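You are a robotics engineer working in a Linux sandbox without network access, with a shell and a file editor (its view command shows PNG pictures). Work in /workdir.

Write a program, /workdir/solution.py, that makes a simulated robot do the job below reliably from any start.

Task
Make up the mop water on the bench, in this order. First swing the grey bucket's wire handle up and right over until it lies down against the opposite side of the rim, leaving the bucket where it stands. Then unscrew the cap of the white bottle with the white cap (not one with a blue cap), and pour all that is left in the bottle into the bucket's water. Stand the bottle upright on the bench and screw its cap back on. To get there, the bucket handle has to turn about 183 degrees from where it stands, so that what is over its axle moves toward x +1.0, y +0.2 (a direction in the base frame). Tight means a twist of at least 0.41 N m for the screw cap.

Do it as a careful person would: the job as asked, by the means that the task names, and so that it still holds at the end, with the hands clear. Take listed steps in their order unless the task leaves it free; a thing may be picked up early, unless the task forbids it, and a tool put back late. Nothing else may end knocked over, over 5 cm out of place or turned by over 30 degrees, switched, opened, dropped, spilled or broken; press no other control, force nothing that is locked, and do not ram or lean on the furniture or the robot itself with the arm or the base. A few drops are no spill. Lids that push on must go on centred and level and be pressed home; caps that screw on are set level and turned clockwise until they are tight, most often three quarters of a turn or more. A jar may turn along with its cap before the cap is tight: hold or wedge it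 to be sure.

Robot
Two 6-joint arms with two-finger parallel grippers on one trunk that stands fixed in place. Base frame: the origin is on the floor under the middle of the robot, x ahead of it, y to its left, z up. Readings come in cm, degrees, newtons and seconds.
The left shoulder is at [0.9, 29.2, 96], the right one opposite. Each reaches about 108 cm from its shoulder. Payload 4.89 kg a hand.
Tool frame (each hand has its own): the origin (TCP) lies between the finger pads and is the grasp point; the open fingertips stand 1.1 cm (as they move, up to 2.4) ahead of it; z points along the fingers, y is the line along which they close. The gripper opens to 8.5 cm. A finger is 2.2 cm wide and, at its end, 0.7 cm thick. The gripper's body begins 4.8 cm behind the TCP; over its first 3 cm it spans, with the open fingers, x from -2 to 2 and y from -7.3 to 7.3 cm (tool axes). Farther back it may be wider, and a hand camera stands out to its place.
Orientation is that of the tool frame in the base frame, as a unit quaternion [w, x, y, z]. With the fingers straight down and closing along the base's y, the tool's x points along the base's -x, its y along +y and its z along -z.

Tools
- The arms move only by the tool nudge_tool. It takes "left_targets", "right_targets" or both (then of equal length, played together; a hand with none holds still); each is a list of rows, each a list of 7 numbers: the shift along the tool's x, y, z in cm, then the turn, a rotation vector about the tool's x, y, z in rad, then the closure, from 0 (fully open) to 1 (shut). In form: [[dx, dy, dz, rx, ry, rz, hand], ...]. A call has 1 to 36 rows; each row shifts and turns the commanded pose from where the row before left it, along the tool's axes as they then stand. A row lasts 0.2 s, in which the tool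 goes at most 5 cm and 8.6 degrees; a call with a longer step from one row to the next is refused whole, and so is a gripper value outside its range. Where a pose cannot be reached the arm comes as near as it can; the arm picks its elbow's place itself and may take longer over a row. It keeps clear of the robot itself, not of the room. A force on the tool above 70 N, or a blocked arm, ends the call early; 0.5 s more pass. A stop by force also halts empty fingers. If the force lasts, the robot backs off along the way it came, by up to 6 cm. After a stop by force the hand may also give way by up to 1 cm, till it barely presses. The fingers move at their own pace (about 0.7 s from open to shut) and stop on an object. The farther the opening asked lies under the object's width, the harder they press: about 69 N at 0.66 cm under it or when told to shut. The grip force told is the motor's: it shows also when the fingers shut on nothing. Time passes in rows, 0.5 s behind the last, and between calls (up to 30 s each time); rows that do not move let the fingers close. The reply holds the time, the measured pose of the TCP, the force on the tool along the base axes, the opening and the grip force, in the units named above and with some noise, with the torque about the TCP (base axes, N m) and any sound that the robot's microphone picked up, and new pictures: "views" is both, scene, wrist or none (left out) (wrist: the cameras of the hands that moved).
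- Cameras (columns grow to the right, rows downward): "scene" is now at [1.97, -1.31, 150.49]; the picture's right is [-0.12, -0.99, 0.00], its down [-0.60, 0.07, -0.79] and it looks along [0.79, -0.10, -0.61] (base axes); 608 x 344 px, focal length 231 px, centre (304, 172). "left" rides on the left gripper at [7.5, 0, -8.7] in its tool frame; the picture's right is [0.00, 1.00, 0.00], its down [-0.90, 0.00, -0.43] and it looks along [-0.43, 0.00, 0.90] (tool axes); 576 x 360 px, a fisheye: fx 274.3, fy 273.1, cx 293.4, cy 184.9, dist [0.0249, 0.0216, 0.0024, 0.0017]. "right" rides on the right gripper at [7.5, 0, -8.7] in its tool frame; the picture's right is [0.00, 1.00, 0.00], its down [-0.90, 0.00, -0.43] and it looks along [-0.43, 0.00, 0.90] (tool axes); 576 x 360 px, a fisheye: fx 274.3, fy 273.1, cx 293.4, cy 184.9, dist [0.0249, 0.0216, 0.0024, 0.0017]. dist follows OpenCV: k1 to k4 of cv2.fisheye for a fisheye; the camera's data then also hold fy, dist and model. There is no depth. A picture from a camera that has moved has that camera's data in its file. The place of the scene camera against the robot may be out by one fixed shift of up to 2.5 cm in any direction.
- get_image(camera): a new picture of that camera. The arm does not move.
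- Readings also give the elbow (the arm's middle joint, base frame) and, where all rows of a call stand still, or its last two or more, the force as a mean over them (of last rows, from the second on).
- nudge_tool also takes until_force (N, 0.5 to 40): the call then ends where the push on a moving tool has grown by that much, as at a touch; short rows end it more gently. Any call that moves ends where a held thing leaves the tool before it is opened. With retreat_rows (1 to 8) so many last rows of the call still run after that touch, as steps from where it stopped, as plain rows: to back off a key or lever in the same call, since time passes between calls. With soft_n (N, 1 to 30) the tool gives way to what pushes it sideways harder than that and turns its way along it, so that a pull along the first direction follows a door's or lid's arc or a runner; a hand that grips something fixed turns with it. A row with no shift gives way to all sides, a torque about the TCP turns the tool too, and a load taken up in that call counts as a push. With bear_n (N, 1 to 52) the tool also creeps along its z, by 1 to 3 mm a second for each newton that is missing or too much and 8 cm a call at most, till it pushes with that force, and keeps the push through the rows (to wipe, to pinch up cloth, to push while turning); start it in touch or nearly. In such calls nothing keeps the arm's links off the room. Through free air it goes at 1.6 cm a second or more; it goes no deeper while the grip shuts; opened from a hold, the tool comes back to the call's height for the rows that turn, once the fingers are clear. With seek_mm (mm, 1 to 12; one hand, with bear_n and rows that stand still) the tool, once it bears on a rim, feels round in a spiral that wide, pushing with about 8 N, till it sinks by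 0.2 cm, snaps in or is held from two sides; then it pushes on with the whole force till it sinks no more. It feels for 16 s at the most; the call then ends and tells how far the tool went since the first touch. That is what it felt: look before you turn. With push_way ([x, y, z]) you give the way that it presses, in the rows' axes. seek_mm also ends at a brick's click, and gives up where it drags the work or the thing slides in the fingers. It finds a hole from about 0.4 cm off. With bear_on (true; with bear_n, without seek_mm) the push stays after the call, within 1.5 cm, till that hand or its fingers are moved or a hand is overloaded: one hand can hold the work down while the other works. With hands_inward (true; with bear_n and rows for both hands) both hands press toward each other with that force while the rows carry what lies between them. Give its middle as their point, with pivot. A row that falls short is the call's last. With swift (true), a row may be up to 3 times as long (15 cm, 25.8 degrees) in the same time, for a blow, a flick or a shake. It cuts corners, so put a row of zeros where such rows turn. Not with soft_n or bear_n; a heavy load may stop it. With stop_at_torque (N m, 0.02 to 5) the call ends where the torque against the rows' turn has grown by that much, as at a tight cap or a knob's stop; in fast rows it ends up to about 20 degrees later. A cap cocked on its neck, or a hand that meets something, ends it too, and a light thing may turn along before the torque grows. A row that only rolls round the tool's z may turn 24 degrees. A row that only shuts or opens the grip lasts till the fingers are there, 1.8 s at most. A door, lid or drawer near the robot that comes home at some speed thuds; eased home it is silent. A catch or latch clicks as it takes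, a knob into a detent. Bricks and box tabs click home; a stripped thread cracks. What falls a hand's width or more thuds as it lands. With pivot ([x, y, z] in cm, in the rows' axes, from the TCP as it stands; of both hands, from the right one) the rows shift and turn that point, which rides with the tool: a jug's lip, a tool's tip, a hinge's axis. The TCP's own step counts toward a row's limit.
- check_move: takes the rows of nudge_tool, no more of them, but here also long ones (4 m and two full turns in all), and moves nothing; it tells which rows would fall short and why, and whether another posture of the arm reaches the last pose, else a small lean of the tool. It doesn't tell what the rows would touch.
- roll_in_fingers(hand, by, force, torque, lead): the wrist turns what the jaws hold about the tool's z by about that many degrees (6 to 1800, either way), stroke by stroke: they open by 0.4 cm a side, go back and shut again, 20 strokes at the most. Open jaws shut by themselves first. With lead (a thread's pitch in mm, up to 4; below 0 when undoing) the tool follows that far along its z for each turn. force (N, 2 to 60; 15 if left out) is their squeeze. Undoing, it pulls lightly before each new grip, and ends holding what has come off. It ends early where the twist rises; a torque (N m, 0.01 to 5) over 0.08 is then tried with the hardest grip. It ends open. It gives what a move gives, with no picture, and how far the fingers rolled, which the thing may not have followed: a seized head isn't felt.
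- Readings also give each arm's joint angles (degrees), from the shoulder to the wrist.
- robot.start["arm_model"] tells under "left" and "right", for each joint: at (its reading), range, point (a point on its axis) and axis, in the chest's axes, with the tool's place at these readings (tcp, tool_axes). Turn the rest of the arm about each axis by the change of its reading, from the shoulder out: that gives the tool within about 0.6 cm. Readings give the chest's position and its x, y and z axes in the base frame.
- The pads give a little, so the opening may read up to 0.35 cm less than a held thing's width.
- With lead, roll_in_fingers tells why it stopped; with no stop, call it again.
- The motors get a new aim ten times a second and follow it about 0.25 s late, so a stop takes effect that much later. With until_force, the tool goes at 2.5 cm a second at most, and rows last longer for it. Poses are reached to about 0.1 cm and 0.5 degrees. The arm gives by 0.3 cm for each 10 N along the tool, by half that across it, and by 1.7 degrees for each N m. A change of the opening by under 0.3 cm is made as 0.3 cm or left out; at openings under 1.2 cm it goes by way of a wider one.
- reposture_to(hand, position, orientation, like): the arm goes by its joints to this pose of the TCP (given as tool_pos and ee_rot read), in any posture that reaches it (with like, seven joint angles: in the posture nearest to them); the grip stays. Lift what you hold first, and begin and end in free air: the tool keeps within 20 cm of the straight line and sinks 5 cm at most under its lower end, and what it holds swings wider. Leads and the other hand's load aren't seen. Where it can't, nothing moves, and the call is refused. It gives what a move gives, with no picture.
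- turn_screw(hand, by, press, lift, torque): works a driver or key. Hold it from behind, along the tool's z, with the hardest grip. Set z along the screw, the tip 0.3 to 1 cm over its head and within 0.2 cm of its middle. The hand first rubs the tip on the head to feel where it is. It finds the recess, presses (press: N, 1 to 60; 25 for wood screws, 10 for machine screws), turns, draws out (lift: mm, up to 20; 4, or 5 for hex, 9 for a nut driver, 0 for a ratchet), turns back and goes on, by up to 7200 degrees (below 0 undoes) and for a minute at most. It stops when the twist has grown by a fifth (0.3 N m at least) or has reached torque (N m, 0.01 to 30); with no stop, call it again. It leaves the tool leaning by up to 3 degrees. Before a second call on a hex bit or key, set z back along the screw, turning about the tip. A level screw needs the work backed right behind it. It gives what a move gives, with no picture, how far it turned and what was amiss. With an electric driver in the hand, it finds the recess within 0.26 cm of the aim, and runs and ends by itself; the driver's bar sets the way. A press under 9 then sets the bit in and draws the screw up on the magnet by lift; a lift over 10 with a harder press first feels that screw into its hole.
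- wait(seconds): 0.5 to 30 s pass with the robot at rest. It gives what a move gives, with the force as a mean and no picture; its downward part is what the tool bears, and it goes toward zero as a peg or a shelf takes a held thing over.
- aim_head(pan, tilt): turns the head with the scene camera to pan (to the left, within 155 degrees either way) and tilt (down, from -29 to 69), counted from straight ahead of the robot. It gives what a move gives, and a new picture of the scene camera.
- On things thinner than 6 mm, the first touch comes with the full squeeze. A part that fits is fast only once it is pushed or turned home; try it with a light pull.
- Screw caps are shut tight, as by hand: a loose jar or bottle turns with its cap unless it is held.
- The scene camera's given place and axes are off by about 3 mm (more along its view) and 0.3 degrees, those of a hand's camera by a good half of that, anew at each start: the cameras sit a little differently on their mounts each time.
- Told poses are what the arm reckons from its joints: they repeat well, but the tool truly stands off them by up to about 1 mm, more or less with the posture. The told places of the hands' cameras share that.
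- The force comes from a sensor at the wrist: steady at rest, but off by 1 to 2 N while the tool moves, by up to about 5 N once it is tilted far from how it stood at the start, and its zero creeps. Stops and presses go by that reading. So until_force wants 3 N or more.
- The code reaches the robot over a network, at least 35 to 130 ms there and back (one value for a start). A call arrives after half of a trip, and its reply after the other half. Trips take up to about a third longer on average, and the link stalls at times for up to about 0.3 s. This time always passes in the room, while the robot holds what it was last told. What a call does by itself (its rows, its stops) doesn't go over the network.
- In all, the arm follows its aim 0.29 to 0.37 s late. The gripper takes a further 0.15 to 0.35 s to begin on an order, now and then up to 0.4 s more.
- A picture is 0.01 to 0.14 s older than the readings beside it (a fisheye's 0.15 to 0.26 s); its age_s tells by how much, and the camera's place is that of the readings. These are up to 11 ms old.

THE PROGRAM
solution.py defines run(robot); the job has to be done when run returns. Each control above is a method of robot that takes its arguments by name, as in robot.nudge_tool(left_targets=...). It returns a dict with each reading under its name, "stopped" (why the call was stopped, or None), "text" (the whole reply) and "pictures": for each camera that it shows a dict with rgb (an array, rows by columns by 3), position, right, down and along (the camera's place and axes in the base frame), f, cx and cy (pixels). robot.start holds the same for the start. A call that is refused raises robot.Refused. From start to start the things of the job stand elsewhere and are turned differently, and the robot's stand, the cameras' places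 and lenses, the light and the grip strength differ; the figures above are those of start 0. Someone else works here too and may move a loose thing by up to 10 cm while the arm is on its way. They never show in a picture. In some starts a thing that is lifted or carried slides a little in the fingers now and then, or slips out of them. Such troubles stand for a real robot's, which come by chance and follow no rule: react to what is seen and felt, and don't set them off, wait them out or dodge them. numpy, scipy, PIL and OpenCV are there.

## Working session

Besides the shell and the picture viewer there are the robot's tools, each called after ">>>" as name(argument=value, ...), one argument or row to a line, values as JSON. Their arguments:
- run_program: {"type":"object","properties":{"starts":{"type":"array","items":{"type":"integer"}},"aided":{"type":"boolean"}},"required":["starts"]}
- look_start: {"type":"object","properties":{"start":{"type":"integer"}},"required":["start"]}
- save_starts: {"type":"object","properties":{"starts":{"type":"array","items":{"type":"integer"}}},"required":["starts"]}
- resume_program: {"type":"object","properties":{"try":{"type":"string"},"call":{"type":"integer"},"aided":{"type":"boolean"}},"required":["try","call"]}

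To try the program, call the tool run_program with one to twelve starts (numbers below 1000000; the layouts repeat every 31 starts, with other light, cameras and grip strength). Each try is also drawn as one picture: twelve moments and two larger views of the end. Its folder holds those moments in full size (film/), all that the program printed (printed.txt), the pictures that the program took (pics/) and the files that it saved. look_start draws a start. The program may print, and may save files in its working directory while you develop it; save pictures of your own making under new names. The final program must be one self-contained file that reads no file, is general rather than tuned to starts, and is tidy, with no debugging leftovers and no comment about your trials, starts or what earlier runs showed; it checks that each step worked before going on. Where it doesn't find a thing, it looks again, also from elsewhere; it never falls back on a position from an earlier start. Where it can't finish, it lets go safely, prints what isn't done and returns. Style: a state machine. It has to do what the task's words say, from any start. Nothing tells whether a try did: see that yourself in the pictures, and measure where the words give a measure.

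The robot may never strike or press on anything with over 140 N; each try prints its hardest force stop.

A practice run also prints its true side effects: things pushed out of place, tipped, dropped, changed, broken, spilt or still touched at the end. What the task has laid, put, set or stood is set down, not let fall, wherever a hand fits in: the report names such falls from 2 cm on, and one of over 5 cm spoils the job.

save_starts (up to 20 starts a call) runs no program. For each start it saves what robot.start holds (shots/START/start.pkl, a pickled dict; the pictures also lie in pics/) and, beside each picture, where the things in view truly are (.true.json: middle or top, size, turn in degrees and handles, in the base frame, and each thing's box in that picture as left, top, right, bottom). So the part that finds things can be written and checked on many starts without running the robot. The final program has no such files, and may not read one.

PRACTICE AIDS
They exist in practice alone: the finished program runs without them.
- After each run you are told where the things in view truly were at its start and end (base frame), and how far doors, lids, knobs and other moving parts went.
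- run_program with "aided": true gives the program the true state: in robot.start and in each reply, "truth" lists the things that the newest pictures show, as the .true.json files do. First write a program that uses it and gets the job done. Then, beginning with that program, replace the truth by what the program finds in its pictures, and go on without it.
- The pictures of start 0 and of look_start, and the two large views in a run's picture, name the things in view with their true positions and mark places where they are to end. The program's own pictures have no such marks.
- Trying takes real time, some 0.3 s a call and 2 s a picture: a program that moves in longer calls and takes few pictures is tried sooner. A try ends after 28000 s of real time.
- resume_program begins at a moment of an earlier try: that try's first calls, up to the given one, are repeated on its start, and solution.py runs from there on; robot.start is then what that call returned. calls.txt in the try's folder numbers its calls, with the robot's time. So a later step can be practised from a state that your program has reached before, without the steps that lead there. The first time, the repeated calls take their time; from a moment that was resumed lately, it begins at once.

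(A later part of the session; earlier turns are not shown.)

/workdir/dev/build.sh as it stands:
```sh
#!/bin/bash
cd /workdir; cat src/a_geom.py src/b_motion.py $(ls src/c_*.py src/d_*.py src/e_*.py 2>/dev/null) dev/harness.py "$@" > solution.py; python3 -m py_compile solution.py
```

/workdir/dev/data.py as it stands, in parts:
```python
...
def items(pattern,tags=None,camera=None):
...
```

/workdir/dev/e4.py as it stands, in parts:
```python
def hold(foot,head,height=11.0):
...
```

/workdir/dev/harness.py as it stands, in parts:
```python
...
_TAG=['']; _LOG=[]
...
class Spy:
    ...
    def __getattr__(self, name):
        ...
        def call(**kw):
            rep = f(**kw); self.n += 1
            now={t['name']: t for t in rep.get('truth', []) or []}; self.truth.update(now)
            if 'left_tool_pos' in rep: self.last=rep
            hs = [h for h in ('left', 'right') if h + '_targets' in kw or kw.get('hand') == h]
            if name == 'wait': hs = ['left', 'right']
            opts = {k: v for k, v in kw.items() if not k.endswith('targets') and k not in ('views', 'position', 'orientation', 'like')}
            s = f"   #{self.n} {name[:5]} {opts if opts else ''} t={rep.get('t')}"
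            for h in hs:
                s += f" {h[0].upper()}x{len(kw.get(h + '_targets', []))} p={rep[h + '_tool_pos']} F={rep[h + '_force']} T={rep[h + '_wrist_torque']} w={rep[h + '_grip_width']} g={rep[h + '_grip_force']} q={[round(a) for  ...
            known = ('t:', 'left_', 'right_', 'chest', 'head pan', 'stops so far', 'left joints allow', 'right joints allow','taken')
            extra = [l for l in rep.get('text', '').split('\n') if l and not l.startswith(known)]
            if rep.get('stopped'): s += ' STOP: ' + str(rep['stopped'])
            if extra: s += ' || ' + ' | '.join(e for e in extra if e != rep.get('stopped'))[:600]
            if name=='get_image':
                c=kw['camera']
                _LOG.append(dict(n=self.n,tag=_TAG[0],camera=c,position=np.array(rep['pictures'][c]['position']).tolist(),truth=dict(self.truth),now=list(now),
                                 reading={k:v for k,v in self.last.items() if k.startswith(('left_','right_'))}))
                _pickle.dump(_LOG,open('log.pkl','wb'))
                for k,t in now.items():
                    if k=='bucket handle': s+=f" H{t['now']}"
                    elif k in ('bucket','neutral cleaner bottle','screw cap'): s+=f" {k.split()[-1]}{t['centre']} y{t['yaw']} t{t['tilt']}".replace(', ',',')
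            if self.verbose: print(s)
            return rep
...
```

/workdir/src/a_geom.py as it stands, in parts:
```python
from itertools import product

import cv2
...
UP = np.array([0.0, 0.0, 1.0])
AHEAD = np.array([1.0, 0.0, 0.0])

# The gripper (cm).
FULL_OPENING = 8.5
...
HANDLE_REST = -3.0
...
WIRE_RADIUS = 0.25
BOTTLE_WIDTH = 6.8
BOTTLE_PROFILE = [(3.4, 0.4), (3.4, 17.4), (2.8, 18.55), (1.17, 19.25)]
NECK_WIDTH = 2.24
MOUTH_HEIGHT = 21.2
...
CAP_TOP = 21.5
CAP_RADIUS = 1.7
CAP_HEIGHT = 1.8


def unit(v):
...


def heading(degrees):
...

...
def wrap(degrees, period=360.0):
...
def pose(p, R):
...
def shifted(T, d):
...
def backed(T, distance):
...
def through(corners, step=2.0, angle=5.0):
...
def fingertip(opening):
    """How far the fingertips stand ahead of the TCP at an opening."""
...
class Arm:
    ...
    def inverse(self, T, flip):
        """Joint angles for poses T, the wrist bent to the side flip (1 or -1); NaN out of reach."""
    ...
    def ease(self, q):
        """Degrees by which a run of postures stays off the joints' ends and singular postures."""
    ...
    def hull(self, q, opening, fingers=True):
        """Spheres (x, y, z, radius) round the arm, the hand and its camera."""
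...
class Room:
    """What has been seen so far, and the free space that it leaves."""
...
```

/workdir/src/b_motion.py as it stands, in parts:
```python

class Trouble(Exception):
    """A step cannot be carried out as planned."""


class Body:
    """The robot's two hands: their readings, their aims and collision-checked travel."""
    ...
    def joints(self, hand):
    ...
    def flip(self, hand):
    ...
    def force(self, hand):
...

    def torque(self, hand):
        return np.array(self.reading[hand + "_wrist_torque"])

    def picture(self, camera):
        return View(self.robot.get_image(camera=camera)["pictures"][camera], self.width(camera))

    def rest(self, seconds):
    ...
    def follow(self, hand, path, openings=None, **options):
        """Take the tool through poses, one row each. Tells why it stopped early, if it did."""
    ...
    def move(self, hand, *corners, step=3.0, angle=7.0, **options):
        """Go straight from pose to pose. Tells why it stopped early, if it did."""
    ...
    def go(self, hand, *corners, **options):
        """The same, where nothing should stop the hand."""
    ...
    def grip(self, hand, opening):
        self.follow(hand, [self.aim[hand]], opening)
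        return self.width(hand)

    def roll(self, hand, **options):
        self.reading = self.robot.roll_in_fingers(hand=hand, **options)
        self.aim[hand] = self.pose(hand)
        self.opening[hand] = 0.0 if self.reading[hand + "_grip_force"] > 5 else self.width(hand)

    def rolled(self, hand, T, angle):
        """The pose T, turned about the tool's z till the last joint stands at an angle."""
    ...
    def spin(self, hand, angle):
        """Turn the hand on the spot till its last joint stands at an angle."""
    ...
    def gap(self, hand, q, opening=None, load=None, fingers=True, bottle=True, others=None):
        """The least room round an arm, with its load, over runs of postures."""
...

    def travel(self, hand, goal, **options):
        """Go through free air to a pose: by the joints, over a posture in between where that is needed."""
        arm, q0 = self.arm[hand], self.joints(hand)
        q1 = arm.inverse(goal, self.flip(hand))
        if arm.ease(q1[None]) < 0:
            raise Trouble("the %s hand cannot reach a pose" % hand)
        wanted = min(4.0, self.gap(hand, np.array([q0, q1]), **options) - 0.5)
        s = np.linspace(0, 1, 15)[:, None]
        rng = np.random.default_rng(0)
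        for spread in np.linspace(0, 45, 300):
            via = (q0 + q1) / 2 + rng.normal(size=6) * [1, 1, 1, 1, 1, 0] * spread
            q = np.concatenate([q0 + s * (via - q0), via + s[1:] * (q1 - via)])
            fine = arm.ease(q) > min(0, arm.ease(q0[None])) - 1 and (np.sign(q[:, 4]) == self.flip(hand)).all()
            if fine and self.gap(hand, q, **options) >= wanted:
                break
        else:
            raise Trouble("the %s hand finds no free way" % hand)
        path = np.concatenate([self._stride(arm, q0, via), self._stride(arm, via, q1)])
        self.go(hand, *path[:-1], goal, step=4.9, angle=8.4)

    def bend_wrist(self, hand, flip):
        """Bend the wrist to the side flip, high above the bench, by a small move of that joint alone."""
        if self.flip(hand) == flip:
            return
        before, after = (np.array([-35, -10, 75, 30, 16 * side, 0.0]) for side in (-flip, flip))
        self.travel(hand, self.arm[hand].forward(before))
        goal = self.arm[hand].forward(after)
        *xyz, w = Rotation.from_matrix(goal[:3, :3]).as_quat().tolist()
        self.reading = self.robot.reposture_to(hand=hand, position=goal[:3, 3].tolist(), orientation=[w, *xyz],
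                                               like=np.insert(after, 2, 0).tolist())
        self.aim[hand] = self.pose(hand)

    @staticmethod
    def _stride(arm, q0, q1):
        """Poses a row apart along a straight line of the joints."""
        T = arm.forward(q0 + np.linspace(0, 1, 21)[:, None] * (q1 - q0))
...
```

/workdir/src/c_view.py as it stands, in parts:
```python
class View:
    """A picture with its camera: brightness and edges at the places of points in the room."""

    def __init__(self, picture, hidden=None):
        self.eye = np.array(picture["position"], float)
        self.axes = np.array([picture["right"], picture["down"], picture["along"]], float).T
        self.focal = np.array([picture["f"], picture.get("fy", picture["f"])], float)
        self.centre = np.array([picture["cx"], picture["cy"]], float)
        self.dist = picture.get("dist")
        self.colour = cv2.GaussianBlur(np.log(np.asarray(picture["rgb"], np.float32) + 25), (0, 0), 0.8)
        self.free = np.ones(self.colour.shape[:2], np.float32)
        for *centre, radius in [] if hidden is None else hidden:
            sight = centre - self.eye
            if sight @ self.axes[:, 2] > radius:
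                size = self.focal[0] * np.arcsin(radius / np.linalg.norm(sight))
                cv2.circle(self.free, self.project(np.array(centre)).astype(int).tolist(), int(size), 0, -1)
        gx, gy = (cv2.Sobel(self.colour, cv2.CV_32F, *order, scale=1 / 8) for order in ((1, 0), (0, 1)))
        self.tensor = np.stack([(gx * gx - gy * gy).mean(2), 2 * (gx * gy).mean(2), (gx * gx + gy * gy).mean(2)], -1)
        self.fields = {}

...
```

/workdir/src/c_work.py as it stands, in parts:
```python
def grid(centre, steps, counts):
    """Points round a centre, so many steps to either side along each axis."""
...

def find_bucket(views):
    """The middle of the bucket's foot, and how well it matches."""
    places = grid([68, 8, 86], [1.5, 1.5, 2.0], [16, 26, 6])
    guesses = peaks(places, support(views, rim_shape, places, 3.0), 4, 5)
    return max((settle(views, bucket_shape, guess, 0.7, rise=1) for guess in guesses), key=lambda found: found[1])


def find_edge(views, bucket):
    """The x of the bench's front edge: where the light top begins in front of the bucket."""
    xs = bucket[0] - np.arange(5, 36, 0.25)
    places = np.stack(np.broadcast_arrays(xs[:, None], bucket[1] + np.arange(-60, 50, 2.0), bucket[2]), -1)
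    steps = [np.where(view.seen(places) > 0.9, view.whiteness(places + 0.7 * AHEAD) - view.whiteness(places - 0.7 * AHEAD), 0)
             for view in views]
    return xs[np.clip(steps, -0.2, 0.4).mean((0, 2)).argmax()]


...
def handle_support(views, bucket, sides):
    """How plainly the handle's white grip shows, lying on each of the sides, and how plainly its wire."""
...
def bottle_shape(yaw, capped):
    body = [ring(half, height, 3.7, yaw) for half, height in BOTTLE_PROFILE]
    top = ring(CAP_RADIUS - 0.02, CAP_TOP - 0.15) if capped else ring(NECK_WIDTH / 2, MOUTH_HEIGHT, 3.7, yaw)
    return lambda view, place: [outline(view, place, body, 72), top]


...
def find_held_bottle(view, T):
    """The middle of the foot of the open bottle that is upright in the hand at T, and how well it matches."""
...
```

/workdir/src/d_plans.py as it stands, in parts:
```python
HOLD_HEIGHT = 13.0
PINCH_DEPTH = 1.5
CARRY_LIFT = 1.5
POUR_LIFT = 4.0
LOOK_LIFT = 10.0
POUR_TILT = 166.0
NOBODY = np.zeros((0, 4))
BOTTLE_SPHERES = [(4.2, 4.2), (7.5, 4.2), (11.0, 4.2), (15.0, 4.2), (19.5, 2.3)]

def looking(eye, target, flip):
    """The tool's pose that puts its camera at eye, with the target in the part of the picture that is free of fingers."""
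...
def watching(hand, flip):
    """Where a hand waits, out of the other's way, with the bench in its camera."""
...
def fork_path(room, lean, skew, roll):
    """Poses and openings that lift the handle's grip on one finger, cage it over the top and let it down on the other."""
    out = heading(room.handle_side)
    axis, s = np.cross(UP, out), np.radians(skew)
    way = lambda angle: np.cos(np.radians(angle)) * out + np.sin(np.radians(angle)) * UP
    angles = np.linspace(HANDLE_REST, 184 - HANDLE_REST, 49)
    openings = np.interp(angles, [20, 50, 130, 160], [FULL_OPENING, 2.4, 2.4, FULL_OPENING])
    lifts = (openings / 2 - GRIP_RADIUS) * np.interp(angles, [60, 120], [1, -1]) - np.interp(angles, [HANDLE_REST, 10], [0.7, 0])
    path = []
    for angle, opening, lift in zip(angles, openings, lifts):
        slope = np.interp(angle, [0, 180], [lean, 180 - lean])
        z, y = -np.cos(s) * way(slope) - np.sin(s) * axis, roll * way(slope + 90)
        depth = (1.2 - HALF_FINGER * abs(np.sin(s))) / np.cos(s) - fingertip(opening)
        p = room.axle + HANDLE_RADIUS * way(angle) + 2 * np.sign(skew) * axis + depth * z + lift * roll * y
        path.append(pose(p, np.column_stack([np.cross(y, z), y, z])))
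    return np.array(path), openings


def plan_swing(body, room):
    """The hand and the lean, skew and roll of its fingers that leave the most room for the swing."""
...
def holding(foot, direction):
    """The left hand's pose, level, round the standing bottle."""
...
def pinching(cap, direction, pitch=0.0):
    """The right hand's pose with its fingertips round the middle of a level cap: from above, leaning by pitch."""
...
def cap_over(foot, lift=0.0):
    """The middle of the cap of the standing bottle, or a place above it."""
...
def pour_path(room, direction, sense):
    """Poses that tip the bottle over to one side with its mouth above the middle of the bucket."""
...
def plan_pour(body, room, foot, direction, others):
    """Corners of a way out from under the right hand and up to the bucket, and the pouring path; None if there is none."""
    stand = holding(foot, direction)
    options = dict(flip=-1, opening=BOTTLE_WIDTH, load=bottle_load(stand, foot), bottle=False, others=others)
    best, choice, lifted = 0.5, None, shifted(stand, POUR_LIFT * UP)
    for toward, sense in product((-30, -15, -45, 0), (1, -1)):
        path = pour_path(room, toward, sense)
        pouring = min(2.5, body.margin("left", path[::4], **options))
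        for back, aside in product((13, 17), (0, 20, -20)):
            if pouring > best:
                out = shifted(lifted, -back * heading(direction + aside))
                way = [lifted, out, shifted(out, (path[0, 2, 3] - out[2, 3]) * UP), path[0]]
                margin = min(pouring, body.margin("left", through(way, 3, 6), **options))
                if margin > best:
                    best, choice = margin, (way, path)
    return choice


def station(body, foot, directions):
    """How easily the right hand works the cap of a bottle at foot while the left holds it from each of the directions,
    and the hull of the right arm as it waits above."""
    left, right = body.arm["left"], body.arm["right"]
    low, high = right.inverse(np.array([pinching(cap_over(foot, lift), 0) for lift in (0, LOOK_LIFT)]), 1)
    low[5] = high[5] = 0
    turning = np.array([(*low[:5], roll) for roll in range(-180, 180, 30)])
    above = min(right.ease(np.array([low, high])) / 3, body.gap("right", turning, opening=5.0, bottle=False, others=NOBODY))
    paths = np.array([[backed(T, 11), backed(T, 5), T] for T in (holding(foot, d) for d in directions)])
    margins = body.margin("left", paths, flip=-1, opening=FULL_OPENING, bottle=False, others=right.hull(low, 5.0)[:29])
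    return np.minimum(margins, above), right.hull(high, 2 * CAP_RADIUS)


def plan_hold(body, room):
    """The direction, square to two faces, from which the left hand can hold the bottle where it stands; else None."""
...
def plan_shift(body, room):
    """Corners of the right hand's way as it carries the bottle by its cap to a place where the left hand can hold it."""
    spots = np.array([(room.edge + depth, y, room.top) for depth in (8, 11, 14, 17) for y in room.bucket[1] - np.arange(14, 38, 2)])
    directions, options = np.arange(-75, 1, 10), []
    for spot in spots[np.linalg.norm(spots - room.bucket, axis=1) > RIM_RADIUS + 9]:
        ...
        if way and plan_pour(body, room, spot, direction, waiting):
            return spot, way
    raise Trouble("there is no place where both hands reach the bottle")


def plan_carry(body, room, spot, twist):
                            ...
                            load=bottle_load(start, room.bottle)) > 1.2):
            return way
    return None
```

```bash
cd /workdir; mkdir -p old/src_v2; cp src/* old/src_v2/; python3 - <<'E'
s=open('src/b_motion.py').read()
s=s.replace('''    def torque(self, hand):
        return np.array(self.reading[hand + "_wrist_torque"])

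    def picture(self, camera):
        return View(self.robot.get_image(camera=camera)["pictures"][camera], self.width(camera))
''','''    def holds(self, hand, width):
        return self.reading[hand + "_grip_force"] > 5 and abs(self.width(hand) - width) < 0.55

    def picture(self, camera):
        self.rest(0.5)
        picture = self.robot.get_image(camera=camera)["pictures"][camera]
        return View(picture, self.hull(camera) if camera in self.arm else NOBODY)
''')
s=s.replace('''        self.follow(hand, [self.aim[hand]], opening)
        return self.width(hand)

    def roll(self, hand, **options):
        self.reading = self.robot.roll_in_fingers(hand=hand, **options)
        self.aim[hand] = self.pose(hand)
        self.opening[hand] = 0.0 if self.reading[hand + "_grip_force"] > 5 else self.width(hand)
''','''        self.follow(hand, [self.aim[hand]], opening)

    def roll(self, hand, **options):
        """Turn what the fingers hold, stroke by stroke. Tells why it stopped."""
        self.reading = self.robot.roll_in_fingers(hand=hand, **options)
        self.aim[hand] = self.pose(hand)
        self.opening[hand] = 0.0 if self.reading[hand + "_grip_force"] > 5 else self.width(hand)
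        return self.reading["stopped"] or ""
''')
a=s.index('    def travel('); b=s.index('    def bend_wrist')
s=s[:a]+'''    def travel(self, hand, goal, **options):
        """Go through free air to a pose, by the joints."""
        arm = self.arm[hand]
        q0, q1 = self.joints(hand), arm.inverse(goal, self.flip(hand))
        if arm.ease(q1[None]) < 0:
            raise Trouble("the %s hand cannot reach a pose" % hand)
        corners = self._route(hand, q0, q1, **options)
        path = np.concatenate([self._stride(arm, a, b) for a, b in zip(corners, corners[1:])])
        self.go(hand, *path[:-1], goal, step=4.9, angle=8.4)

    def _route(self, hand, q0, q1, **options):
        """Postures from q0 to q1 with free straight ways between them: at most two more, with as much room as is found."""
        arm, rng = self.arm[hand], np.random.default_rng(0)
        tightest, stiffest = self.gap(hand, np.array([q0, q1]), **options) - 0.5, min(0, arm.ease(q0[None])) - 1

        def free(a, b):
            q = a + np.linspace(0, 1, 15)[:, None] * (b - a)
            return (arm.ease(q) > stiffest and (np.sign(q[:, 4]) == self.flip(hand)).all()
                    and self.gap(hand, q, **options) >= min(wanted, tightest))

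        for wanted in (4.0, 2.5, 1.5):
            onward, homeward = [], []
            for spread in np.linspace(0, 50, 250):
                via = (q0 + q1) / 2 + rng.normal(size=6) * [1, 1, 1, 1, 1, 0] * spread
                first, last = free(q0, via), free(via, q1)
                if first and last:
                    return [q0, via, q1]
                onward += [via] * bool(first)
                homeward += [via] * bool(last)
            for a, b in sorted(product(onward[:20], homeward[:20]), key=lambda pair: np.linalg.norm(pair[0] - pair[1])):
                if free(a, b):
                    return [q0, a, b, q1]
        raise Trouble("the %s hand finds no free way" % hand)

'''+s[b:]
s=s.replace('''

class Trouble(Exception):''','''

class Trouble(Exception):''')
open('src/b_motion.py','w').write(s)

s=open('src/a_geom.py').read()
s=s.replace("AHEAD = np.array([1.0, 0.0, 0.0])\n","AHEAD = np.array([1.0, 0.0, 0.0])\nNOBODY = np.zeros((0, 4))\n").replace("from itertools import product\n","from collections import Counter\nfrom itertools import product\n")
s=s.replace("BOTTLE_WIDTH = 6.8\n","BOTTLE_WIDTH = 6.8\nSQUARENESS = 3.7\n").replace("CAP_RADIUS = 1.7\n","CAP_RADIUS = 1.7\nCAP_WIDTH = 2 * CAP_RADIUS\n")
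open('src/a_geom.py','w').write(s)
s=open('src/c_view.py').read()
s=s.replace("def __init__(self, picture, hidden=None):","def __init__(self, picture, hidden):").replace("in [] if hidden is None else hidden:","in hidden:")
open('src/c_view.py','w').write(s)
s=open('src/c_work.py').read()
s=s.replace("3.7, yaw","SQUARENESS, yaw")
s=s.replace('''def find_bucket(views):
    """The middle of the bucket's foot, and how well it matches."""
    places = grid([68, 8, 86], [1.5, 1.5, 2.0], [16, 26, 6])
''','''def find_bucket(views, near):
    """The middle of the bucket's foot in a wide space round a place, and how well it matches."""
    places = grid(near, [1.5, 1.5, 2.0], [16, 26, 6])
''')
s=s.replace("return xs[np.clip(steps, -0.2, 0.4).mean((0, 2)).argmax()]","return xs[np.clip(steps, -0.2, 0.4).mean((0, 2)).argmax()] - 1.0")
open('src/c_work.py','w').write(s)
s=open('src/d_plans.py').read()
s=s.replace("NOBODY = np.zeros((0, 4))\n","").replace("2 * CAP_RADIUS","CAP_WIDTH").replace("[HANDLE_REST, 10], [0.7, 0]","[HANDLE_REST, 10], [1.3, 0]")
s=s.replace('''    best, choice, lifted = 0.5, None, shifted(stand, POUR_LIFT * UP)
    for toward, sense in product((-30, -15, -45, 0), (1, -1)):
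        path = pour_path(room, toward, sense)
        pouring = min(2.5, body.margin("left", path[::4], **options))
        for back, aside in product((13, 17), (0, 20, -20)):
            if pouring > best:
                out = shifted(lifted, -back * heading(direction + aside))
                way = [lifted, out, shifted(out, (path[0, 2, 3] - out[2, 3]) * UP), path[0]]
                margin = min(pouring, body.margin("left", through(way, 3, 6), **options))
                if margin > best:
                    best, choice = margin, (way, path)
    return choice
''','''    best, choice, lifted = 0.0, None, shifted(stand, POUR_LIFT * UP)
    for toward, sense in product((-30, -15, -45, 0), (1, -1)):
        path = pour_path(room, toward, sense)
        pouring = min(2.5, body.margin("left", path[::4], **options))
        for back, aside in product((13, 17), (0, -20, 20, -40)):
            out = shifted(lifted, -back * heading(direction + aside))
            over_bench = 0.15 * np.clip(out[0, 3] - room.edge, 0, 5)
            if pouring > 0.5 and pouring + over_bench > best:
                way = [lifted, out, shifted(out, (path[0, 2, 3] - out[2, 3]) * UP), path[0]]
                margin = min(pouring, body.margin("left", through(way, 3, 6), **options))
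                if margin > 0.5 and margin + over_bench > best:
                    best, choice = margin + over_bench, (way, path)
    return choice
''')
open('src/d_plans.py','w').write(s)
E
cat > src/e_job.py <<'E'


WORK_AREA = np.array([66.0, 0.0, 86.0])
CAP_OPENING = 6.0
TIGHT_TORQUE = 0.8
MOST_TRIES = 5


class Job:
    """The state machine: each state does one step, checks it and returns the next state."""

    STEPS = {"swung": "swinging the bucket's handle over", "poured": "pouring the bottle out",
             "closed": "screwing the cap back on"}

    def __init__(self, robot):
        self.room = Room()
        self.body = Body(robot, self.room)
        self.done = set()
        self.views = []
        self.goal_side = self.direction = self.stand = self.way = self.path = self.cap_top = None
        self.cap_off = self.lifted = False

    # Looking

    def look(self, hand, target, distance, direction, dips=(50, 40, 60)):
        """A picture of a place, looking about in a direction and well down, from a pose that the hand gets to easily."""
        body = self.body
        for aside, dip in product((0, -20, 20, -40, 40), dips):
            sight = unit(heading(direction + aside) - np.tan(np.radians(dip)) * UP)
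            goal = looking(target - distance * sight, target, body.flip(hand))
            if body.margin(hand, goal[None]) > 3.5:
                body.travel(hand, goal)
                return [body.picture(hand)]
        return []

    def withdraw(self, hand):
        self.body.travel(hand, watching(hand, self.body.flip(hand)))

    def sight_bottle(self, views, reach, least=0.42):
        """Whether the views show the bottle standing within reach of where it was; its place is noted if so."""
        if not views:
            return False
        foot, yaw, score = find_bottle(views, self.room.bottle, reach, not self.cap_off)
        if score > least:
            self.room.bottle, self.room.bottle_yaw = foot, yaw
        return score > least

    def still_there(self):
        before = self.room.bottle
        return self.sight_bottle([self.body.picture("right")], 12) and np.linalg.norm(self.room.bottle - before) < 1.5

    def hover(self, angle):
        above = pinching(cap_over(self.room.bottle, LOOK_LIFT), 0)
        self.body.travel("right", self.body.rolled("right", above, angle))

    def aim_at_neck(self):
        """The right hand's pose round the screwed-on cap, from two opposite pictures, whose errors cancel."""
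        body, views = self.body, []
        for angle in (-90, 90):
            body.spin("right", angle)
            views.append(body.picture("right"))
        body.spin("right", 0)
        if not self.sight_bottle(views, 4, least=0.25):
            raise Trouble("the bottle's neck is not in sight")
        return pose(cap_over(self.room.bottle, PINCH_DEPTH), body.aim["right"][:3, :3])

    def held_foot(self):
        """Where the foot of the bottle in the left hand is: the bottle may have slid."""
        T = self.body.pose("left")
        foot, score = find_held_bottle(self.body.picture("left"), T)
        return foot if score > 0.18 else T[:3, 3] - HOLD_HEIGHT * UP

    # Feeling

    def feel_cap(self, pinch):
        """The height of the cap's top, felt with the shut fingers. They end open above it."""
        body = self.body
        above = shifted(pinch, 3.2 * UP)
        body.go("right", above, step=1.5)
        body.grip("right", 0)
        if not body.move("right", pinch, step=0.15, until_force=4):
            raise Trouble("the cap is not under the fingers")
        top = body.pose("right")[2, 3] - fingertip(0)
        body.go("right", above, step=1.0)
        body.grip("right", CAP_OPENING)
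        return top

    def set_down(self, hand, height):
        """Lower what is about so high above the bench till it bears, and open the fingers."""
        body = self.body
        if not body.move(hand, shifted(body.aim[hand], -(height + 1.5) * UP), step=0.3, until_force=5):
            raise Trouble("the bottle does not come to rest on the bench")
        body.grip(hand, FULL_OPENING if hand == "left" else CAP_OPENING)

    def grip_bottle(self):
        self.body.grip("left", 0)
        if not self.body.holds("left", BOTTLE_WIDTH):
            raise Trouble("the left hand has no hold of the bottle")

    def grip_afresh(self):
        """Stand the open bottle on the bench under the left hand and take it again at the right height."""
        body, foot = self.body, self.held_foot()
        self.set_down("left", foot[2] - self.room.top)
        body.go("left", pose([*foot[:2], self.stand[2, 3]], body.aim["left"][:3, :3]), step=1.0)
        self.grip_bottle()

    def let_go(self, hand):
        """Leave what the hand holds standing, and draw the hand back if it is near anything."""
        body = self.body
        if body.holds(hand, CAP_WIDTH) or body.holds(hand, BOTTLE_WIDTH):
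            self.set_down(hand, POUR_LIFT)
        if body.gap(hand, body.joints(hand)[None]) < 3:
            body.move(hand, backed(body.aim[hand], LOOK_LIFT), step=1.2, until_force=15)
        body.grip(hand, FULL_OPENING)

    # The states: the handle

    def survey(self):
        room = self.room
        for shift in (0, 28, -28):
            middle = WORK_AREA + [0, shift, 0]
            self.views = [view for hand, y in (("left", 9), ("right", -9))
                          for view in self.look(hand, middle + [0, y, 18], 52, -3 * y)]
            bucket, score = find_bucket(self.views, middle) if self.views else (None, 0)
            if score > 0.4:
                room.bucket, room.top, room.edge = bucket, bucket[2], find_edge(self.views, bucket)
                room.bottle = find_bottle(self.views, bucket + [4, -35, 0], 32)[0]
                return self.find_handle
        raise Trouble("the bucket is not in sight")

    def find_handle(self):
        room, sides = self.room, np.arange(0, 360, 1.5)
        grips = handle_support(self.views, room.bucket, sides)[0]
        for hand, side, direction in (("right", -35, 100), ("left", 35, -100), ("right", -110, 50), ("left", 110, -50)):
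            if grips.max() < 0.9:
                self.withdraw(Body.OTHER[hand])
                self.views += self.look(hand, room.axle + 8 * heading(side), 36, direction)
                room.bucket = settle(self.views, bucket_shape, room.bucket, 0.4, rise=1)[0]
                grips = handle_support(self.views, room.bucket, sides)[0]
        if grips.max() < 0.55:
            raise Trouble("the bucket's handle is not in sight")
        room.handle_side = sides[grips.argmax()]
        if self.goal_side is None:
            self.goal_side = room.handle_side + 180
        if abs(wrap(room.handle_side - self.goal_side)) > 90:
            return self.swing_handle
        self.done.add("swung")
        return self.find_bottle

    def swing_handle(self):
        body, room = self.body, self.room
        hand, *lie = plan_swing(body, room)
        self.withdraw(body.OTHER[hand])
        body.travel(hand, backed(fork_path(room, *lie)[0][0], 9))
        close = [body.picture(hand)]
        if settle(close, bucket_shape, room.bucket, 0.4, rise=1)[1] < 0.2:
            return self.survey
        room.bucket = settle(self.views + 2 * close, bucket_shape, room.bucket, 0.4, rise=1)[0]
        room.top = room.bottle[2] = room.bucket[2]
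        path, openings = fork_path(room, *lie)
        body.go(hand, backed(path[0], 9), path[0], step=1.0, until_force=12)
        stopped = body.follow(hand, path[1:], openings[1:], until_force=20)
        body.go(hand, backed(body.aim[hand], 7), step=1.5)
        over = sum(handle_support([body.picture(hand)], room.bucket, np.array([self.goal_side])))[0] > 0.5
        body.grip(hand, FULL_OPENING)
        self.withdraw(hand)
        if stopped or not over:
            return self.survey
        self.done.add("swung")
        return self.find_bottle

    # The states: getting hold of the bottle

    def find_bottle(self):
        if not self.sight_bottle(self.look("right", cap_over(self.room.bottle), 30, 0, (65, 55, 45)), 14):
            return self.search_bottle
        self.direction = plan_hold(self.body, self.room)
        return self.shift_bottle if self.direction is None else self.hold_bottle

    def search_bottle(self):
        room = self.room
        for hand, aside in (("right", -30), ("right", -58), ("right", -5), ("left", 30)):
            self.withdraw(Body.OTHER[hand])
            middle = np.array([room.edge + 20, room.bucket[1] + aside, room.top])
            views = self.look(hand, middle + 12 * UP, 50, 0, (60, 50))
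            foot, _, score = find_bottle(views, middle, 24) if views else (None, None, 0)
            if score > 0.42:
                room.bottle = foot
                return self.find_bottle
        raise Trouble("no standing bottle with a white cap is in sight")

    def shift_bottle(self):
        """Carry the closed bottle by its cap to where both hands reach it."""
        body, room = self.body, self.room
        self.withdraw("left")
        planned, way = room.bottle, plan_shift(body, room)
        body.grip("right", CAP_OPENING)
        body.travel("right", backed(way[0], LOOK_LIFT))
        if not self.still_there():
            return self.find_bottle
        way[:2] = [shifted(T, room.bottle - planned) for T in way[:2]]
        body.go("right", backed(way[0], 4), step=1.5)
        body.go("right", way[0], step=0.5, until_force=6)
        body.grip("right", 0)
        if not body.holds("right", CAP_WIDTH):
            raise Trouble("the right hand has no hold of the cap")
        stopped = body.move("right", way[1], step=0.4) or body.move("right", *way[2:-1], step=1.0, angle=4.0)
        room.bottle = room.bottle + (body.aim["right"] - way[0])[:3, 3] * [1, 1, 0]
        if stopped:
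            raise Trouble("carrying the bottle was cut short: " + stopped)
        self.set_down("right", CARRY_LIFT)
        body.go("right", backed(body.aim["right"], LOOK_LIFT), step=1.5)
        if not self.sight_bottle([body.picture("right")], 8):
            return self.find_bottle
        self.direction = plan_hold(body, room)
        return self.shift_bottle if self.direction is None else self.hold_bottle

    def hold_bottle(self):
        body, room = self.body, self.room
        body.grip("right", CAP_OPENING)
        self.hover(-90)
        body.bend_wrist("left", -1)
        body.travel("left", backed(holding(room.bottle, self.direction), 11))
        if not self.still_there():
            self.withdraw("left")
            return self.find_bottle
        self.stand = holding(room.bottle, self.direction)
        body.go("left", backed(self.stand, 7), step=1.5)
        body.go("left", self.stand, step=0.7, until_force=6)
        self.grip_bottle()
        return self.unscrew_cap

    # The states: opening, pouring and closing

    def unscrew_cap(self):
        body, room = self.body, self.room
        pinch = self.aim_at_neck()
        top = self.feel_cap(pinch)
        if self.cap_top is None:
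            self.cap_top = top
            room.top = room.bottle[2] = top - CAP_TOP
        pinch[2, 3] = top - CAP_HEIGHT / 2 + PINCH_DEPTH
        body.go("right", pinch, step=0.5, until_force=8)
        body.grip("right", 0)
        if not body.holds("right", CAP_WIDTH):
            raise Trouble("the right hand has no hold of the cap")
        if not any("come off" in body.roll("right", by=-900, force=50, lead=-3) for _ in range(3)):
            raise Trouble("the cap does not come off")
        body.go("right", shifted(body.aim["right"], 2.5 * UP), step=0.4, until_force=12)
        self.cap_off = True
        body.go("right", pose(cap_over(room.bottle, PINCH_DEPTH + LOOK_LIFT), body.aim["right"][:3, :3]), step=1.5)
        body.spin("right", 0)
        return self.seat_cap if "poured" in self.done else self.lift_bottle

    def lift_bottle(self):
        body, room = self.body, self.room
        plan = plan_pour(body, room, self.stand[:3, 3] - HOLD_HEIGHT * UP, self.direction, body.hull("right"))
        if plan is None:
            raise Trouble("the left hand finds no way to pour")
        self.way, self.path = plan
        self.lifted = True
        body.go("left", self.way[0], step=0.5)
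        body.go("left", self.way[1], step=1.5)
        foot = self.held_foot()
        if foot[2] < room.top + POUR_LIFT - 1.5 and foot[0] > room.edge + 3.5:
            self.grip_afresh()
            body.go("left", self.way[1], step=0.5)
        body.go("left", *self.way[2:], step=2.5, angle=5.0)
        return self.pour

    def pour(self):
        body = self.body
        body.rest(1.5)
        full = body.force("left")[2]
        body.go("left", *self.path[1:], step=4.9, angle=8.4)
        weights = []
        while len(weights) < 3 or (len(weights) < 10 and weights[-1] - weights[-3] > 0.3):
            body.rest(2)
            weights.append(body.force("left")[2])
        body.go("left", *self.path[-3::-2], step=4.9, angle=8.4)
        body.rest(1.5)
        if body.force("left")[2] - full < 0.3 and "tipped" not in self.done:
            self.done.add("tipped")
            return self.pour
        self.done.add("poured")
        return self.stand_bottle

    def stand_bottle(self):
        body = self.body
        if body.aim["left"][2, 0] < 0.99:
            body.go("left", self.path[0], step=2.5, angle=5.0)
        slid = max(0, body.pose("left")[2, 3] - HOLD_HEIGHT - self.held_foot()[2])
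        low = [shifted(T, slid * UP) for T in self.way[:2]]
        if body.aim["left"][2, 3] > low[1][2, 3] + 5:
            body.go("left", self.way[2], shifted(low[1], 3 * UP), step=2.5, angle=5.0)
        body.go("left", *low[::-1], step=1.0, until_force=8)
        self.grip_afresh()
        self.lifted = False
        return self.seat_cap if "poured" in self.done else self.lift_bottle

    def seat_cap(self):
        body = self.body
        if not body.holds("right", CAP_WIDTH):
            raise Trouble("the cap has left the right hand")
        pinch = self.aim_at_neck()
        seated = lambda: body.pose("right")[2, 3] < pinch[2, 3] + 1.1
        body.go("right", shifted(pinch, 3.0 * UP), step=1.5)
        body.move("right", shifted(pinch, -0.3 * UP), step=0.25, until_force=5)
        for width in (4, 8):
            if not seated() and body.holds("right", CAP_WIDTH):
                body.follow("right", [body.aim["right"]] * 10, bear_n=10, seek_mm=width)
        if not seated() or not body.holds("right", CAP_WIDTH):
            raise Trouble("the cap does not go over the neck")
        self.cap_off = False
        body.grip("right", CAP_WIDTH + 1.2)
        body.go("right", shifted(body.aim["right"], (pinch[2, 3] + 0.3 - body.aim["right"][2, 3]) * UP), step=0.5)
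        return self.tighten_cap

    def tighten_cap(self):
        body = self.body
        pinch = body.aim["right"]
        tight = any("torque asked" in body.roll("right", by=720, force=30, lead=3, torque=TIGHT_TORQUE) for _ in range(2))
        body.grip("right", CAP_OPENING)
        home = self.feel_cap(pose(pinch[:3, 3], body.aim["right"][:3, :3])) < self.cap_top + 0.15
        self.hover(0)
        if not (tight and home):
            return self.unscrew_cap
        self.done.add("closed")
        return self.finish

    # The states: ending, and going on after a trouble

    def finish(self):
        body = self.body
        body.grip("left", FULL_OPENING)
        body.go("left", backed(body.aim["left"], 11), step=1.2)
        if not self.sight_bottle([body.picture("right")], 5):
            print("The closed bottle is not seen standing where it was put.")
        for hand in body.arm:
            self.withdraw(hand)
        return None

    def recover(self):
        """Pick the job up again from what the hands still hold."""
        body = self.body
        if not self.cap_off:
            for hand in ("right", "left"):
                self.let_go(hand)
            if "closed" in self.done:
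                return None
            self.withdraw("left")
            return self.find_bottle if "swung" in self.done else self.survey
        if not body.holds("left", BOTTLE_WIDTH):
            return self.give_up
        if self.lifted:
            return self.stand_bottle
        if body.holds("right", CAP_WIDTH):
            body.go("right", pose(cap_over(self.room.bottle, PINCH_DEPTH + LOOK_LIFT), body.aim["right"][:3, :3]), step=1.0)
        elif "poured" in self.done:
            return self.give_up
        return self.seat_cap if "poured" in self.done else self.lift_bottle

    def give_up(self):
        for hand in ("right", "left"):
            self.let_go(hand)
        return None


def run(robot):
    job, tries = Job(robot), Counter()
    state = job.survey
    while state:
        tries[state] += 1
        if tries[state] > MOST_TRIES and state != job.recover:
            state = job.give_up
        try:
            state = state()
        except (Trouble, robot.Refused) as trouble:
            print("%s: %s" % (state.__name__, trouble))
            state = None if state == job.give_up else job.give_up if state == job.recover else job.recover
    missing = [words for step, words in Job.STEPS.items() if step not in job.done]
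    print("Not done: " + "; ".join(missing) if missing else "The mop water is made up.")
E
python3 - <<'E'
s=open('/workdir/src/d_plans.py').read()
s=s.replace("            return spot, way\n","            return way\n")
open('/workdir/src/d_plans.py','w').write(s)
E
cat > dev/a2.py <<'E'
_run=run
def _wrap(name):
    f=getattr(Job,name)
    def g(self,*a,**k):
        print('=====',name); _TAG[0]=name
        return f(self,*a,**k)
    g.__name__=name; setattr(Job,name,g)
for _n in [n for n in vars(Job) if n in 'survey find_handle swing_handle find_bottle search_bottle shift_bottle hold_bottle unscrew_cap lift_bottle pour stand_bottle seat_cap tighten_cap finish recover give_up regain_bottle fetch_cap turn_cap_over raise_bottle'.split()]: _wrap(_n)
def _say(name):
    f=globals()[name]
    def g(*a,**k):
        r=f(*a,**k)
        if name=='handle_support': print('  >',name,[np.round(x.max(),2) for x in r],a[2][r[0].argmax()])
        else: print('  >',name,r)
        return r
    globals()[name]=g
for _n in ('find_bucket','find_edge','find_bottle','find_held_bottle','handle_support','plan_swing','plan_hold'): _say(_n)
_settle=settle
def settle(views,shape,*a,**k):
    r=_settle(views,shape,*a,**k)
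    if shape is bucket_shape and a[1]<0.5: print('  > settle',len(views),r)
    return r
_feel=Job.feel_cap
def _feel2(self,p):
    r=_feel(self,p); print('  > felt',r); return r
Job.feel_cap=_feel2
_rec=Job.recover
def _rec2(self):
    for c in ('scene','left','right'): self.body.robot.get_image(camera=c)
    return _rec(self)
_rec2.__name__='recover'; Job.recover=_rec2
_pour=Job.lift_bottle
def _pour2(self):
    _TAG[0]='prelift'; self.body.robot.get_image(camera='scene'); return _pour(self)
_pour2.__name__='lift_bottle'; Job.lift_bottle=_pour2
def run(robot):
    _run(Spy(robot)); print(' '*3000)
E
sed -i 's/if self.verbose: print(s)/if self.verbose and not (name=="wait" and kw["seconds"]==0.5): print(s)/' dev/harness.py
dev/build.sh dev/a2.py; wc -l solution.py
```

```text
1251 solution.py
```

>>> run_program(
  starts=[100,108,118,124],
)

```text
start 100: the program ran to its end; ended at 354 s after 119 calls; force stops 0; side effects: none; picture: runs/018_start100/film.png
truly, at the start (base frame, cm): bucket handle middle [55.4, -3.0, 109.8], turned to 93.0 degrees (shut 93.0, open -93.0); neutral cleaner bottle middle [58.1, -29.5, 96.6], turned -11.0 degrees; bucket middle [56.4, 10.2, 99.2], turned -4.0 degrees; screw cap middle [58.1, -29.5, 106.6], turned -11.0 degrees
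truly, at the end (base frame, cm): bucket handle middle [57.5, 23.8, 109.8], turned to -93.0 degrees (shut 93.0, open -93.0); neutral cleaner bottle middle [58.2, -29.3, 96.6], turned -16.0 degrees; bucket middle [56.5, 10.5, 99.2], turned -5.0 degrees; pad bench top top [87.3, 10.0, 86.0], turned -90.0 degrees
truly, parts that move: bucket handle turns from 93 (shut) to -93 (open) degrees: 93 at the start, -93 to 93 on the way, -93 at the end; brush drawer slides from 0 (shut) to 400 (open) mm: 0 at the start, 0 to 0 on the way, 0 at the end; glove drawer slides from 0 (shut) to 400 (open) mm: 0 at the start, 0 to 0 on the way, 0 at the end

start 108: the program ran to its end; ended at 298 s after 122 calls; force stops 0; side effects: none; picture: runs/018_start108/film.png
truly, at the start (base frame, cm): bucket handle middle [75.2, 15.6, 109.8], turned to 93.0 degrees (shut 93.0, open -93.0); neutral cleaner bottle middle [55.0, -28.9, 96.6], turned -160.0 degrees; bucket middle [62.3, 18.7, 99.2], turned 77.0 degrees; pad bench top top [92.3, 10.0, 86.0], turned -90.0 degrees; screw cap middle [55.0, -28.9, 106.6], turned -160.0 degrees
truly, at the end (base frame, cm): bucket handle middle [75.2, 15.6, 109.8], turned to 93.0 degrees (shut 93.0, open -93.0); neutral cleaner bottle middle [55.0, -28.9, 96.6], turned -160.0 degrees; bucket middle [62.3, 18.7, 99.2], turned 77.0 degrees; pad bench top top [92.3, 10.0, 86.0], turned -90.0 degrees; screw cap middle [55.0, -28.9, 106.6], turned -160.0 degrees
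truly, parts that move: bucket handle turns from 93 (shut) to -93 (open) degrees: 93 at the start, 93 to 93 on the way, 93 at the end

start 118: the program ran to its end; ended at 337 s after 115 calls; force stops 0; side effects: none; picture: runs/018_start118/film.png
truly, at the start (base frame, cm): bucket handle middle [47.9, 6.2, 109.8], turned to 93.0 degrees (shut 93.0, open -93.0); neutral cleaner bottle middle [63.8, -39.1, 96.6], turned 61.0 degrees; bucket middle [61.0, 8.1, 99.2], turned -82.0 degrees
truly, at the end (base frame, cm): bucket handle middle [74.2, 10.0, 109.8], turned to -93.0 degrees (shut 93.0, open -93.0); neutral cleaner bottle middle [58.7, -27.8, 96.6], turned 85.0 degrees; bucket middle [61.1, 8.1, 99.2], turned -82.0 degrees; pad bench top top [92.3, 5.0, 86.0], turned -90.0 degrees
truly, parts that move: bucket handle turns from 93 (shut) to -93 (open) degrees: 93 at the start, -93 to 93 on the way, -93 at the end; brush drawer slides from 0 (shut) to 400 (open) mm: 0 at the start, 0 to 0 on the way, 0 at the end; glove drawer slides from 0 (shut) to 400 (open) mm: 0 at the start, 0 to 0 on the way, 0 at the end

start 124: the program ran to its end; ended at 276 s after 92 calls; force stops 0; side effects: pail was pushed out of place; picture: runs/018_start124/film.png
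truly, at the start (base frame, cm): bucket handle middle [49.3, 4.0, 109.8], turned to 93.0 degrees (shut 93.0, open -93.0); neutral cleaner bottle middle [70.7, -19.2, 96.6], turned 169.0 degrees; bucket middle [62.3, 6.6, 99.2], turned -79.0 degrees
truly, at the end (base frame, cm): bucket handle middle [62.0, 1.8, 109.8], turned to 93.0 degrees (shut 93.0, open -93.0); neutral cleaner bottle middle [70.7, -19.2, 96.6], turned 169.0 degrees; bucket middle [72.7, 9.5, 99.2], turned -54.0 degrees; pad bench top top [92.3, 10.0, 86.0], turned -90.0 degrees
truly, parts that move: bucket handle turns from 93 (shut) to -93 (open) degrees: 93 at the start, 93 to 93 on the way, 93 at the end; brush drawer slides from 0 (shut) to 400 (open) mm: 0 at the start, 0 to 0 on the way, 0 at the end
```

```bash
cd /workdir; cut -c1-420 runs/018_start124/printed.txt | head -70
```

```text
===== survey
   #1 nudge  t=1.9 Lx6 p=[45.62,19.43,139.31] F=[-3.2,0.4,-1.2] T=[-0.1,-0.47,0.06] w=8.53 g=0.1 q=[8,-14,0,74,84,82,-17]
   #3 get_i {'camera': 'left'} t=None
   #4 nudge  t=5.1 Rx6 p=[45.68,-19.43,139.3] F=[0.4,0.3,-0.7] T=[-0.02,0.0,-0.06] w=8.53 g=0.3 q=[8,-14,0,74,84,82,-17]
   #6 get_i {'camera': 'right'} t=None
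  > find_bucket (array([62.2 ,  6.7 , 85.84]), np.float64(0.6223344058342232))
  > find_edge 47.45
  > find_bottle (array([ 70.85, -19.3 ,  85.84]), np.float64(-4.5), np.float64(0.5010598016474127))
===== find_handle
  > handle_support [np.float64(1.63), np.float64(3.11)] 192.0
===== swing_handle
  > plan_swing ('left', 45, -45, -1)
   #7 nudge  t=14.4 Rx13 p=[37.41,-53.98,138.91] F=[0.3,1.7,-1.4] T=[-0.06,-0.03,-0.1] w=8.53 g=0.0 q=[-71,-9,0,62,20,59,-142]
   #8 nudge  t=18.8 Lx18 p=[43.01,11.53,115.8] F=[-6.0,0.1,-1.8] T=[-0.2,-0.56,0.47] w=8.53 g=0.1 q=[8,-26,0,138,167,60,106]
   #10 get_i {'camera': 'left'} t=None
  > settle 1 (array([61.59,  6.86, 86.62]), np.float64(0.5471289404676926))
  > settle 4 (array([61.91,  6.54, 86.3 ]), np.float64(0.5615250688520824))
   #11 nudge {'until_force': 12} t=24.8 Lx10 p=[48.41,6.09,111.71] F=[-6.5,0.2,-1.0] T=[-0.14,-0.51,0.52] w=8.53 g=0.1 q=[16,-7,0,133,183,67,111]
   #12 nudge {'until_force': 20} t=39.3 Lx36 p=[71.42,11.77,121.78] F=[-3.1,-2.8,0.5] T=[0.31,-0.29,0.25] w=4.31 g=0.0 q=[-1,28,0,52,67,41,105]
   #13 nudge {'until_force': 20} t=43.5 Lx12 p=[73.58,11.43,115.3] F=[-4.1,-1.3,8.6] T=[0.29,-0.24,0.09] w=8.4 g=0.0 q=[-2,40,0,43,51,38,103] STOP: stopped in row 11 (left hand): the force on the tool changed by as much as was asked; the commanded pose now lies on the row's line, as far along as the tool got || 
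   #14 nudge  t=45.3 Lx5 p=[75.81,16.9,118.57] F=[-2.5,-3.7,-1.5] T=[0.11,-0.15,0.07] w=8.53 g=0.1 q=[-6,47,0,25,35,41,97]
   #16 get_i {'camera': 'left'} t=None
  > handle_support [np.float64(-0.17), np.float64(0.65)] 372.0
   #17 nudge  t=48.6 Lx1 p=[75.79,16.87,118.57] F=[-2.6,-3.5,-0.7] T=[0.21,-0.19,0.09] w=8.53 g=0.0 q=[-6,47,0,24,35,41,97]
   #18 nudge  t=55.6 Lx31 p=[37.46,54.1,139.02] F=[-2.8,-0.9,-1.1] T=[-0.01,-0.3,0.27] w=8.53 g=0.1 q=[-71,-8,0,61,19,59,-142]
===== survey
   #19 nudge  t=58.9 Lx13 p=[45.65,19.38,139.36] F=[-2.7,1.3,-0.6] T=[-0.19,-0.34,0.01] w=8.53 g=0.0 q=[8,-14,0,74,84,81,-17]
   #21 get_i {'camera': 'left'} t=None
   #22 nudge  t=63.5 Rx13 p=[45.82,-19.39,139.23] F=[1.0,0.7,-0.1] T=[-0.09,0.1,-0.04] w=8.53 g=0.0 q=[8,-14,0,74,85,83,-16]
   #24 get_i {'camera': 'right'} t=None
  > find_bucket (array([64.92,  7.22, 85.86]), np.float64(0.6186766083818976))
  > find_edge 47.42
  > find_bottle (array([ 70.86, -19.28,  85.86]), np.float64(-4.5), np.float64(0.5059945160581307))
===== find_handle
  > handle_support [np.float64(1.66), np.float64(3.04)] 198.0
===== swing_handle
  > plan_swing ('left', 45, -45, 1)
   #25 nudge  t=72.4 Rx13 p=[37.18,-53.9,139.07] F=[0.6,1.8,-1.1] T=[-0.1,0.02,-0.06] w=8.53 g=0.1 q=[-71,-9,0,61,20,59,-142]
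   #26 nudge  t=75.5 Lx12 p=[45.11,9.89,115.99] F=[-5.8,0.0,-2.5] T=[-0.22,-0.6,0.41] w=8.53 g=0.0 q=[14,-20,0,134,173,71,-66]
   #28 get_i {'camera': 'left'} t=None
  > settle 1 (array([64.93,  6.57, 86.02]), np.float64(0.4996757874038597))
  > settle 4 (array([64.8 ,  7.14, 86.09]), np.float64(0.5503157394292058))
   #29 nudge {'until_force': 12} t=81.5 Lx10 p=[51.21,5.13,111.69] F=[-6.8,0.2,-2.1] T=[-0.21,-0.64,0.47] w=8.53 g=0.0 q=[20,-2,0,129,185,75,-63]
   #30 nudge {'until_force': 20} t=96.0 Lx36 p=[73.54,13.2,121.57] F=[-3.2,-2.8,0.2] T=[0.29,-0.3,0.32] w=4.31 g=0.0 q=[-3,28,0,55,74,40,-68]
   #31 nudge {'until_force': 20} t=100.2 Lx12 p=[75.84,13.16,115.12] F=[-6.0,-2.0,9.0] T=[0.19,-0.15,0.11] w=8.37 g=0.1 q=[-4,39,0,46,56,36,-72] STOP: stopped in row 11 (left hand): the force on the tool changed by as much as was asked; the commanded pose now lies on the row's line, as far along as the tool got || 
   #32 nudge  t=102.0 Lx5 p=[77.5,18.93,118.32] F=[-2.9,-3.7,-0.8] T=[0.2,-0.21,0.18] w=8.53 g=0.0 q=[-8,44,0,31,42,38,-78]
   #34 get_i {'camera': 'left'} t=None
  > handle_support [np.float64(-0.73), np.float64(0.02)] 372.0
   #35 nudge  t=105.3 Lx1 p=[77.51,18.91,118.28] F=[-2.9,-3.9,-0.4] T=[0.25,-0.22,0.16] w=8.53 g=0.1 q=[-8,44,0,31,42,38,-78]
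   #36 nudge  t=110.4 Lx21 p=[37.69,53.96,139.15] F=[-3.6,-1.3,-0.6] T=[0.09,-0.36,0.35] w=8.53 g=0.0 q=[-70,-8,0,61,19,59,-141]
===== survey
   #37 nudge  t=113.7 Lx13 p=[45.48,19.37,139.28] F=[-2.7,1.1,-0.9] T=[-0.17,-0.37,0.01] w=8.53 g=0.0 q=[8,-14,0,74,84,82,-18]
   #39 get_i {'camera': 'left'} t=None
   #40 nudge  t=118.3 Rx13 p=[45.83,-19.4,138.99] F=[0.3,0.6,0.0] T=[-0.08,0.03,-0.06] w=8.53 g=0.1 q=[8,-14,0,74,85,83,-17]
   #42 get_i {'camera': 'right'} t=None
  > find_bucket (array([65.72,  7.22, 85.86]), np.float64(0.6126699498209051))
  > find_edge 47.47
  > find_bottle (array([ 70.82, -19.24,  85.86]), np.float64(-4.5), np.float64(0.5068185444455261))
===== find_handle
  > handle_support [np.float64(1.71), np.float64(2.92)] 199.5
===== swing_handle
  > plan_swing ('left', 45, -45, 1)
   #43 nudge  t=127.4 Rx13 p=[37.22,-53.95,139.21] F=[1.2,1.3,-1.5] T=[-0.04,0.04,0.0] w=8.53 g=0.0 q=[-71,-9,0,61,19,59,-142]
   #44 nudge  t=130.4 Lx11 p=[45.67,9.52,115.83] F=[-5.7,0.2,-1.2] T=[-0.12,-0.48,0.36] w=8.53 g=0.0 q=[16,-18,0,134,174,73,-64]
   #46 get_i {'camera': 'left'} t=None
  > settle 1 (array([66.04,  6.5 , 85.95]), np.float64(0.5072793935424538))
  > settle 4 (array([65.51,  7.13, 86.17]), np.float64(0.5560044620686774))
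   #47 nudge {'until_force': 12} t=136.3 Lx10 p=[52.14,4.81,111.54] F=[-6.4,0.2,-1.4] T=[-0.16,-0.58,0.43] w=8.53 g=0.1 q=[20,-1,0,127,185,77,-62]
   #48 nudge {'until_force': 20} t=150.9 Lx36 p=[74.27,13.41,121.41] F=[-2.9,-2.9,-0.1] T=[0.27,-0.27,0.28] w=4.4 g=0.0 q=[-3,28,0,55,76,40,-66]
   #49 nudge {'until_force': 20} t=155.0 Lx12 p=[76.52,13.6,115.08] F=[-3.9,-2.8,5.9] T=[0.28,-0.18,0.19] w=8.31 g=0.0 q=[-4,39,0,46,58,36,-70] STOP: stopped in row 11 (left hand): the force on the tool changed by as much as was asked; the commanded pose now lies on the row's line, as far along as the tool got || 
```

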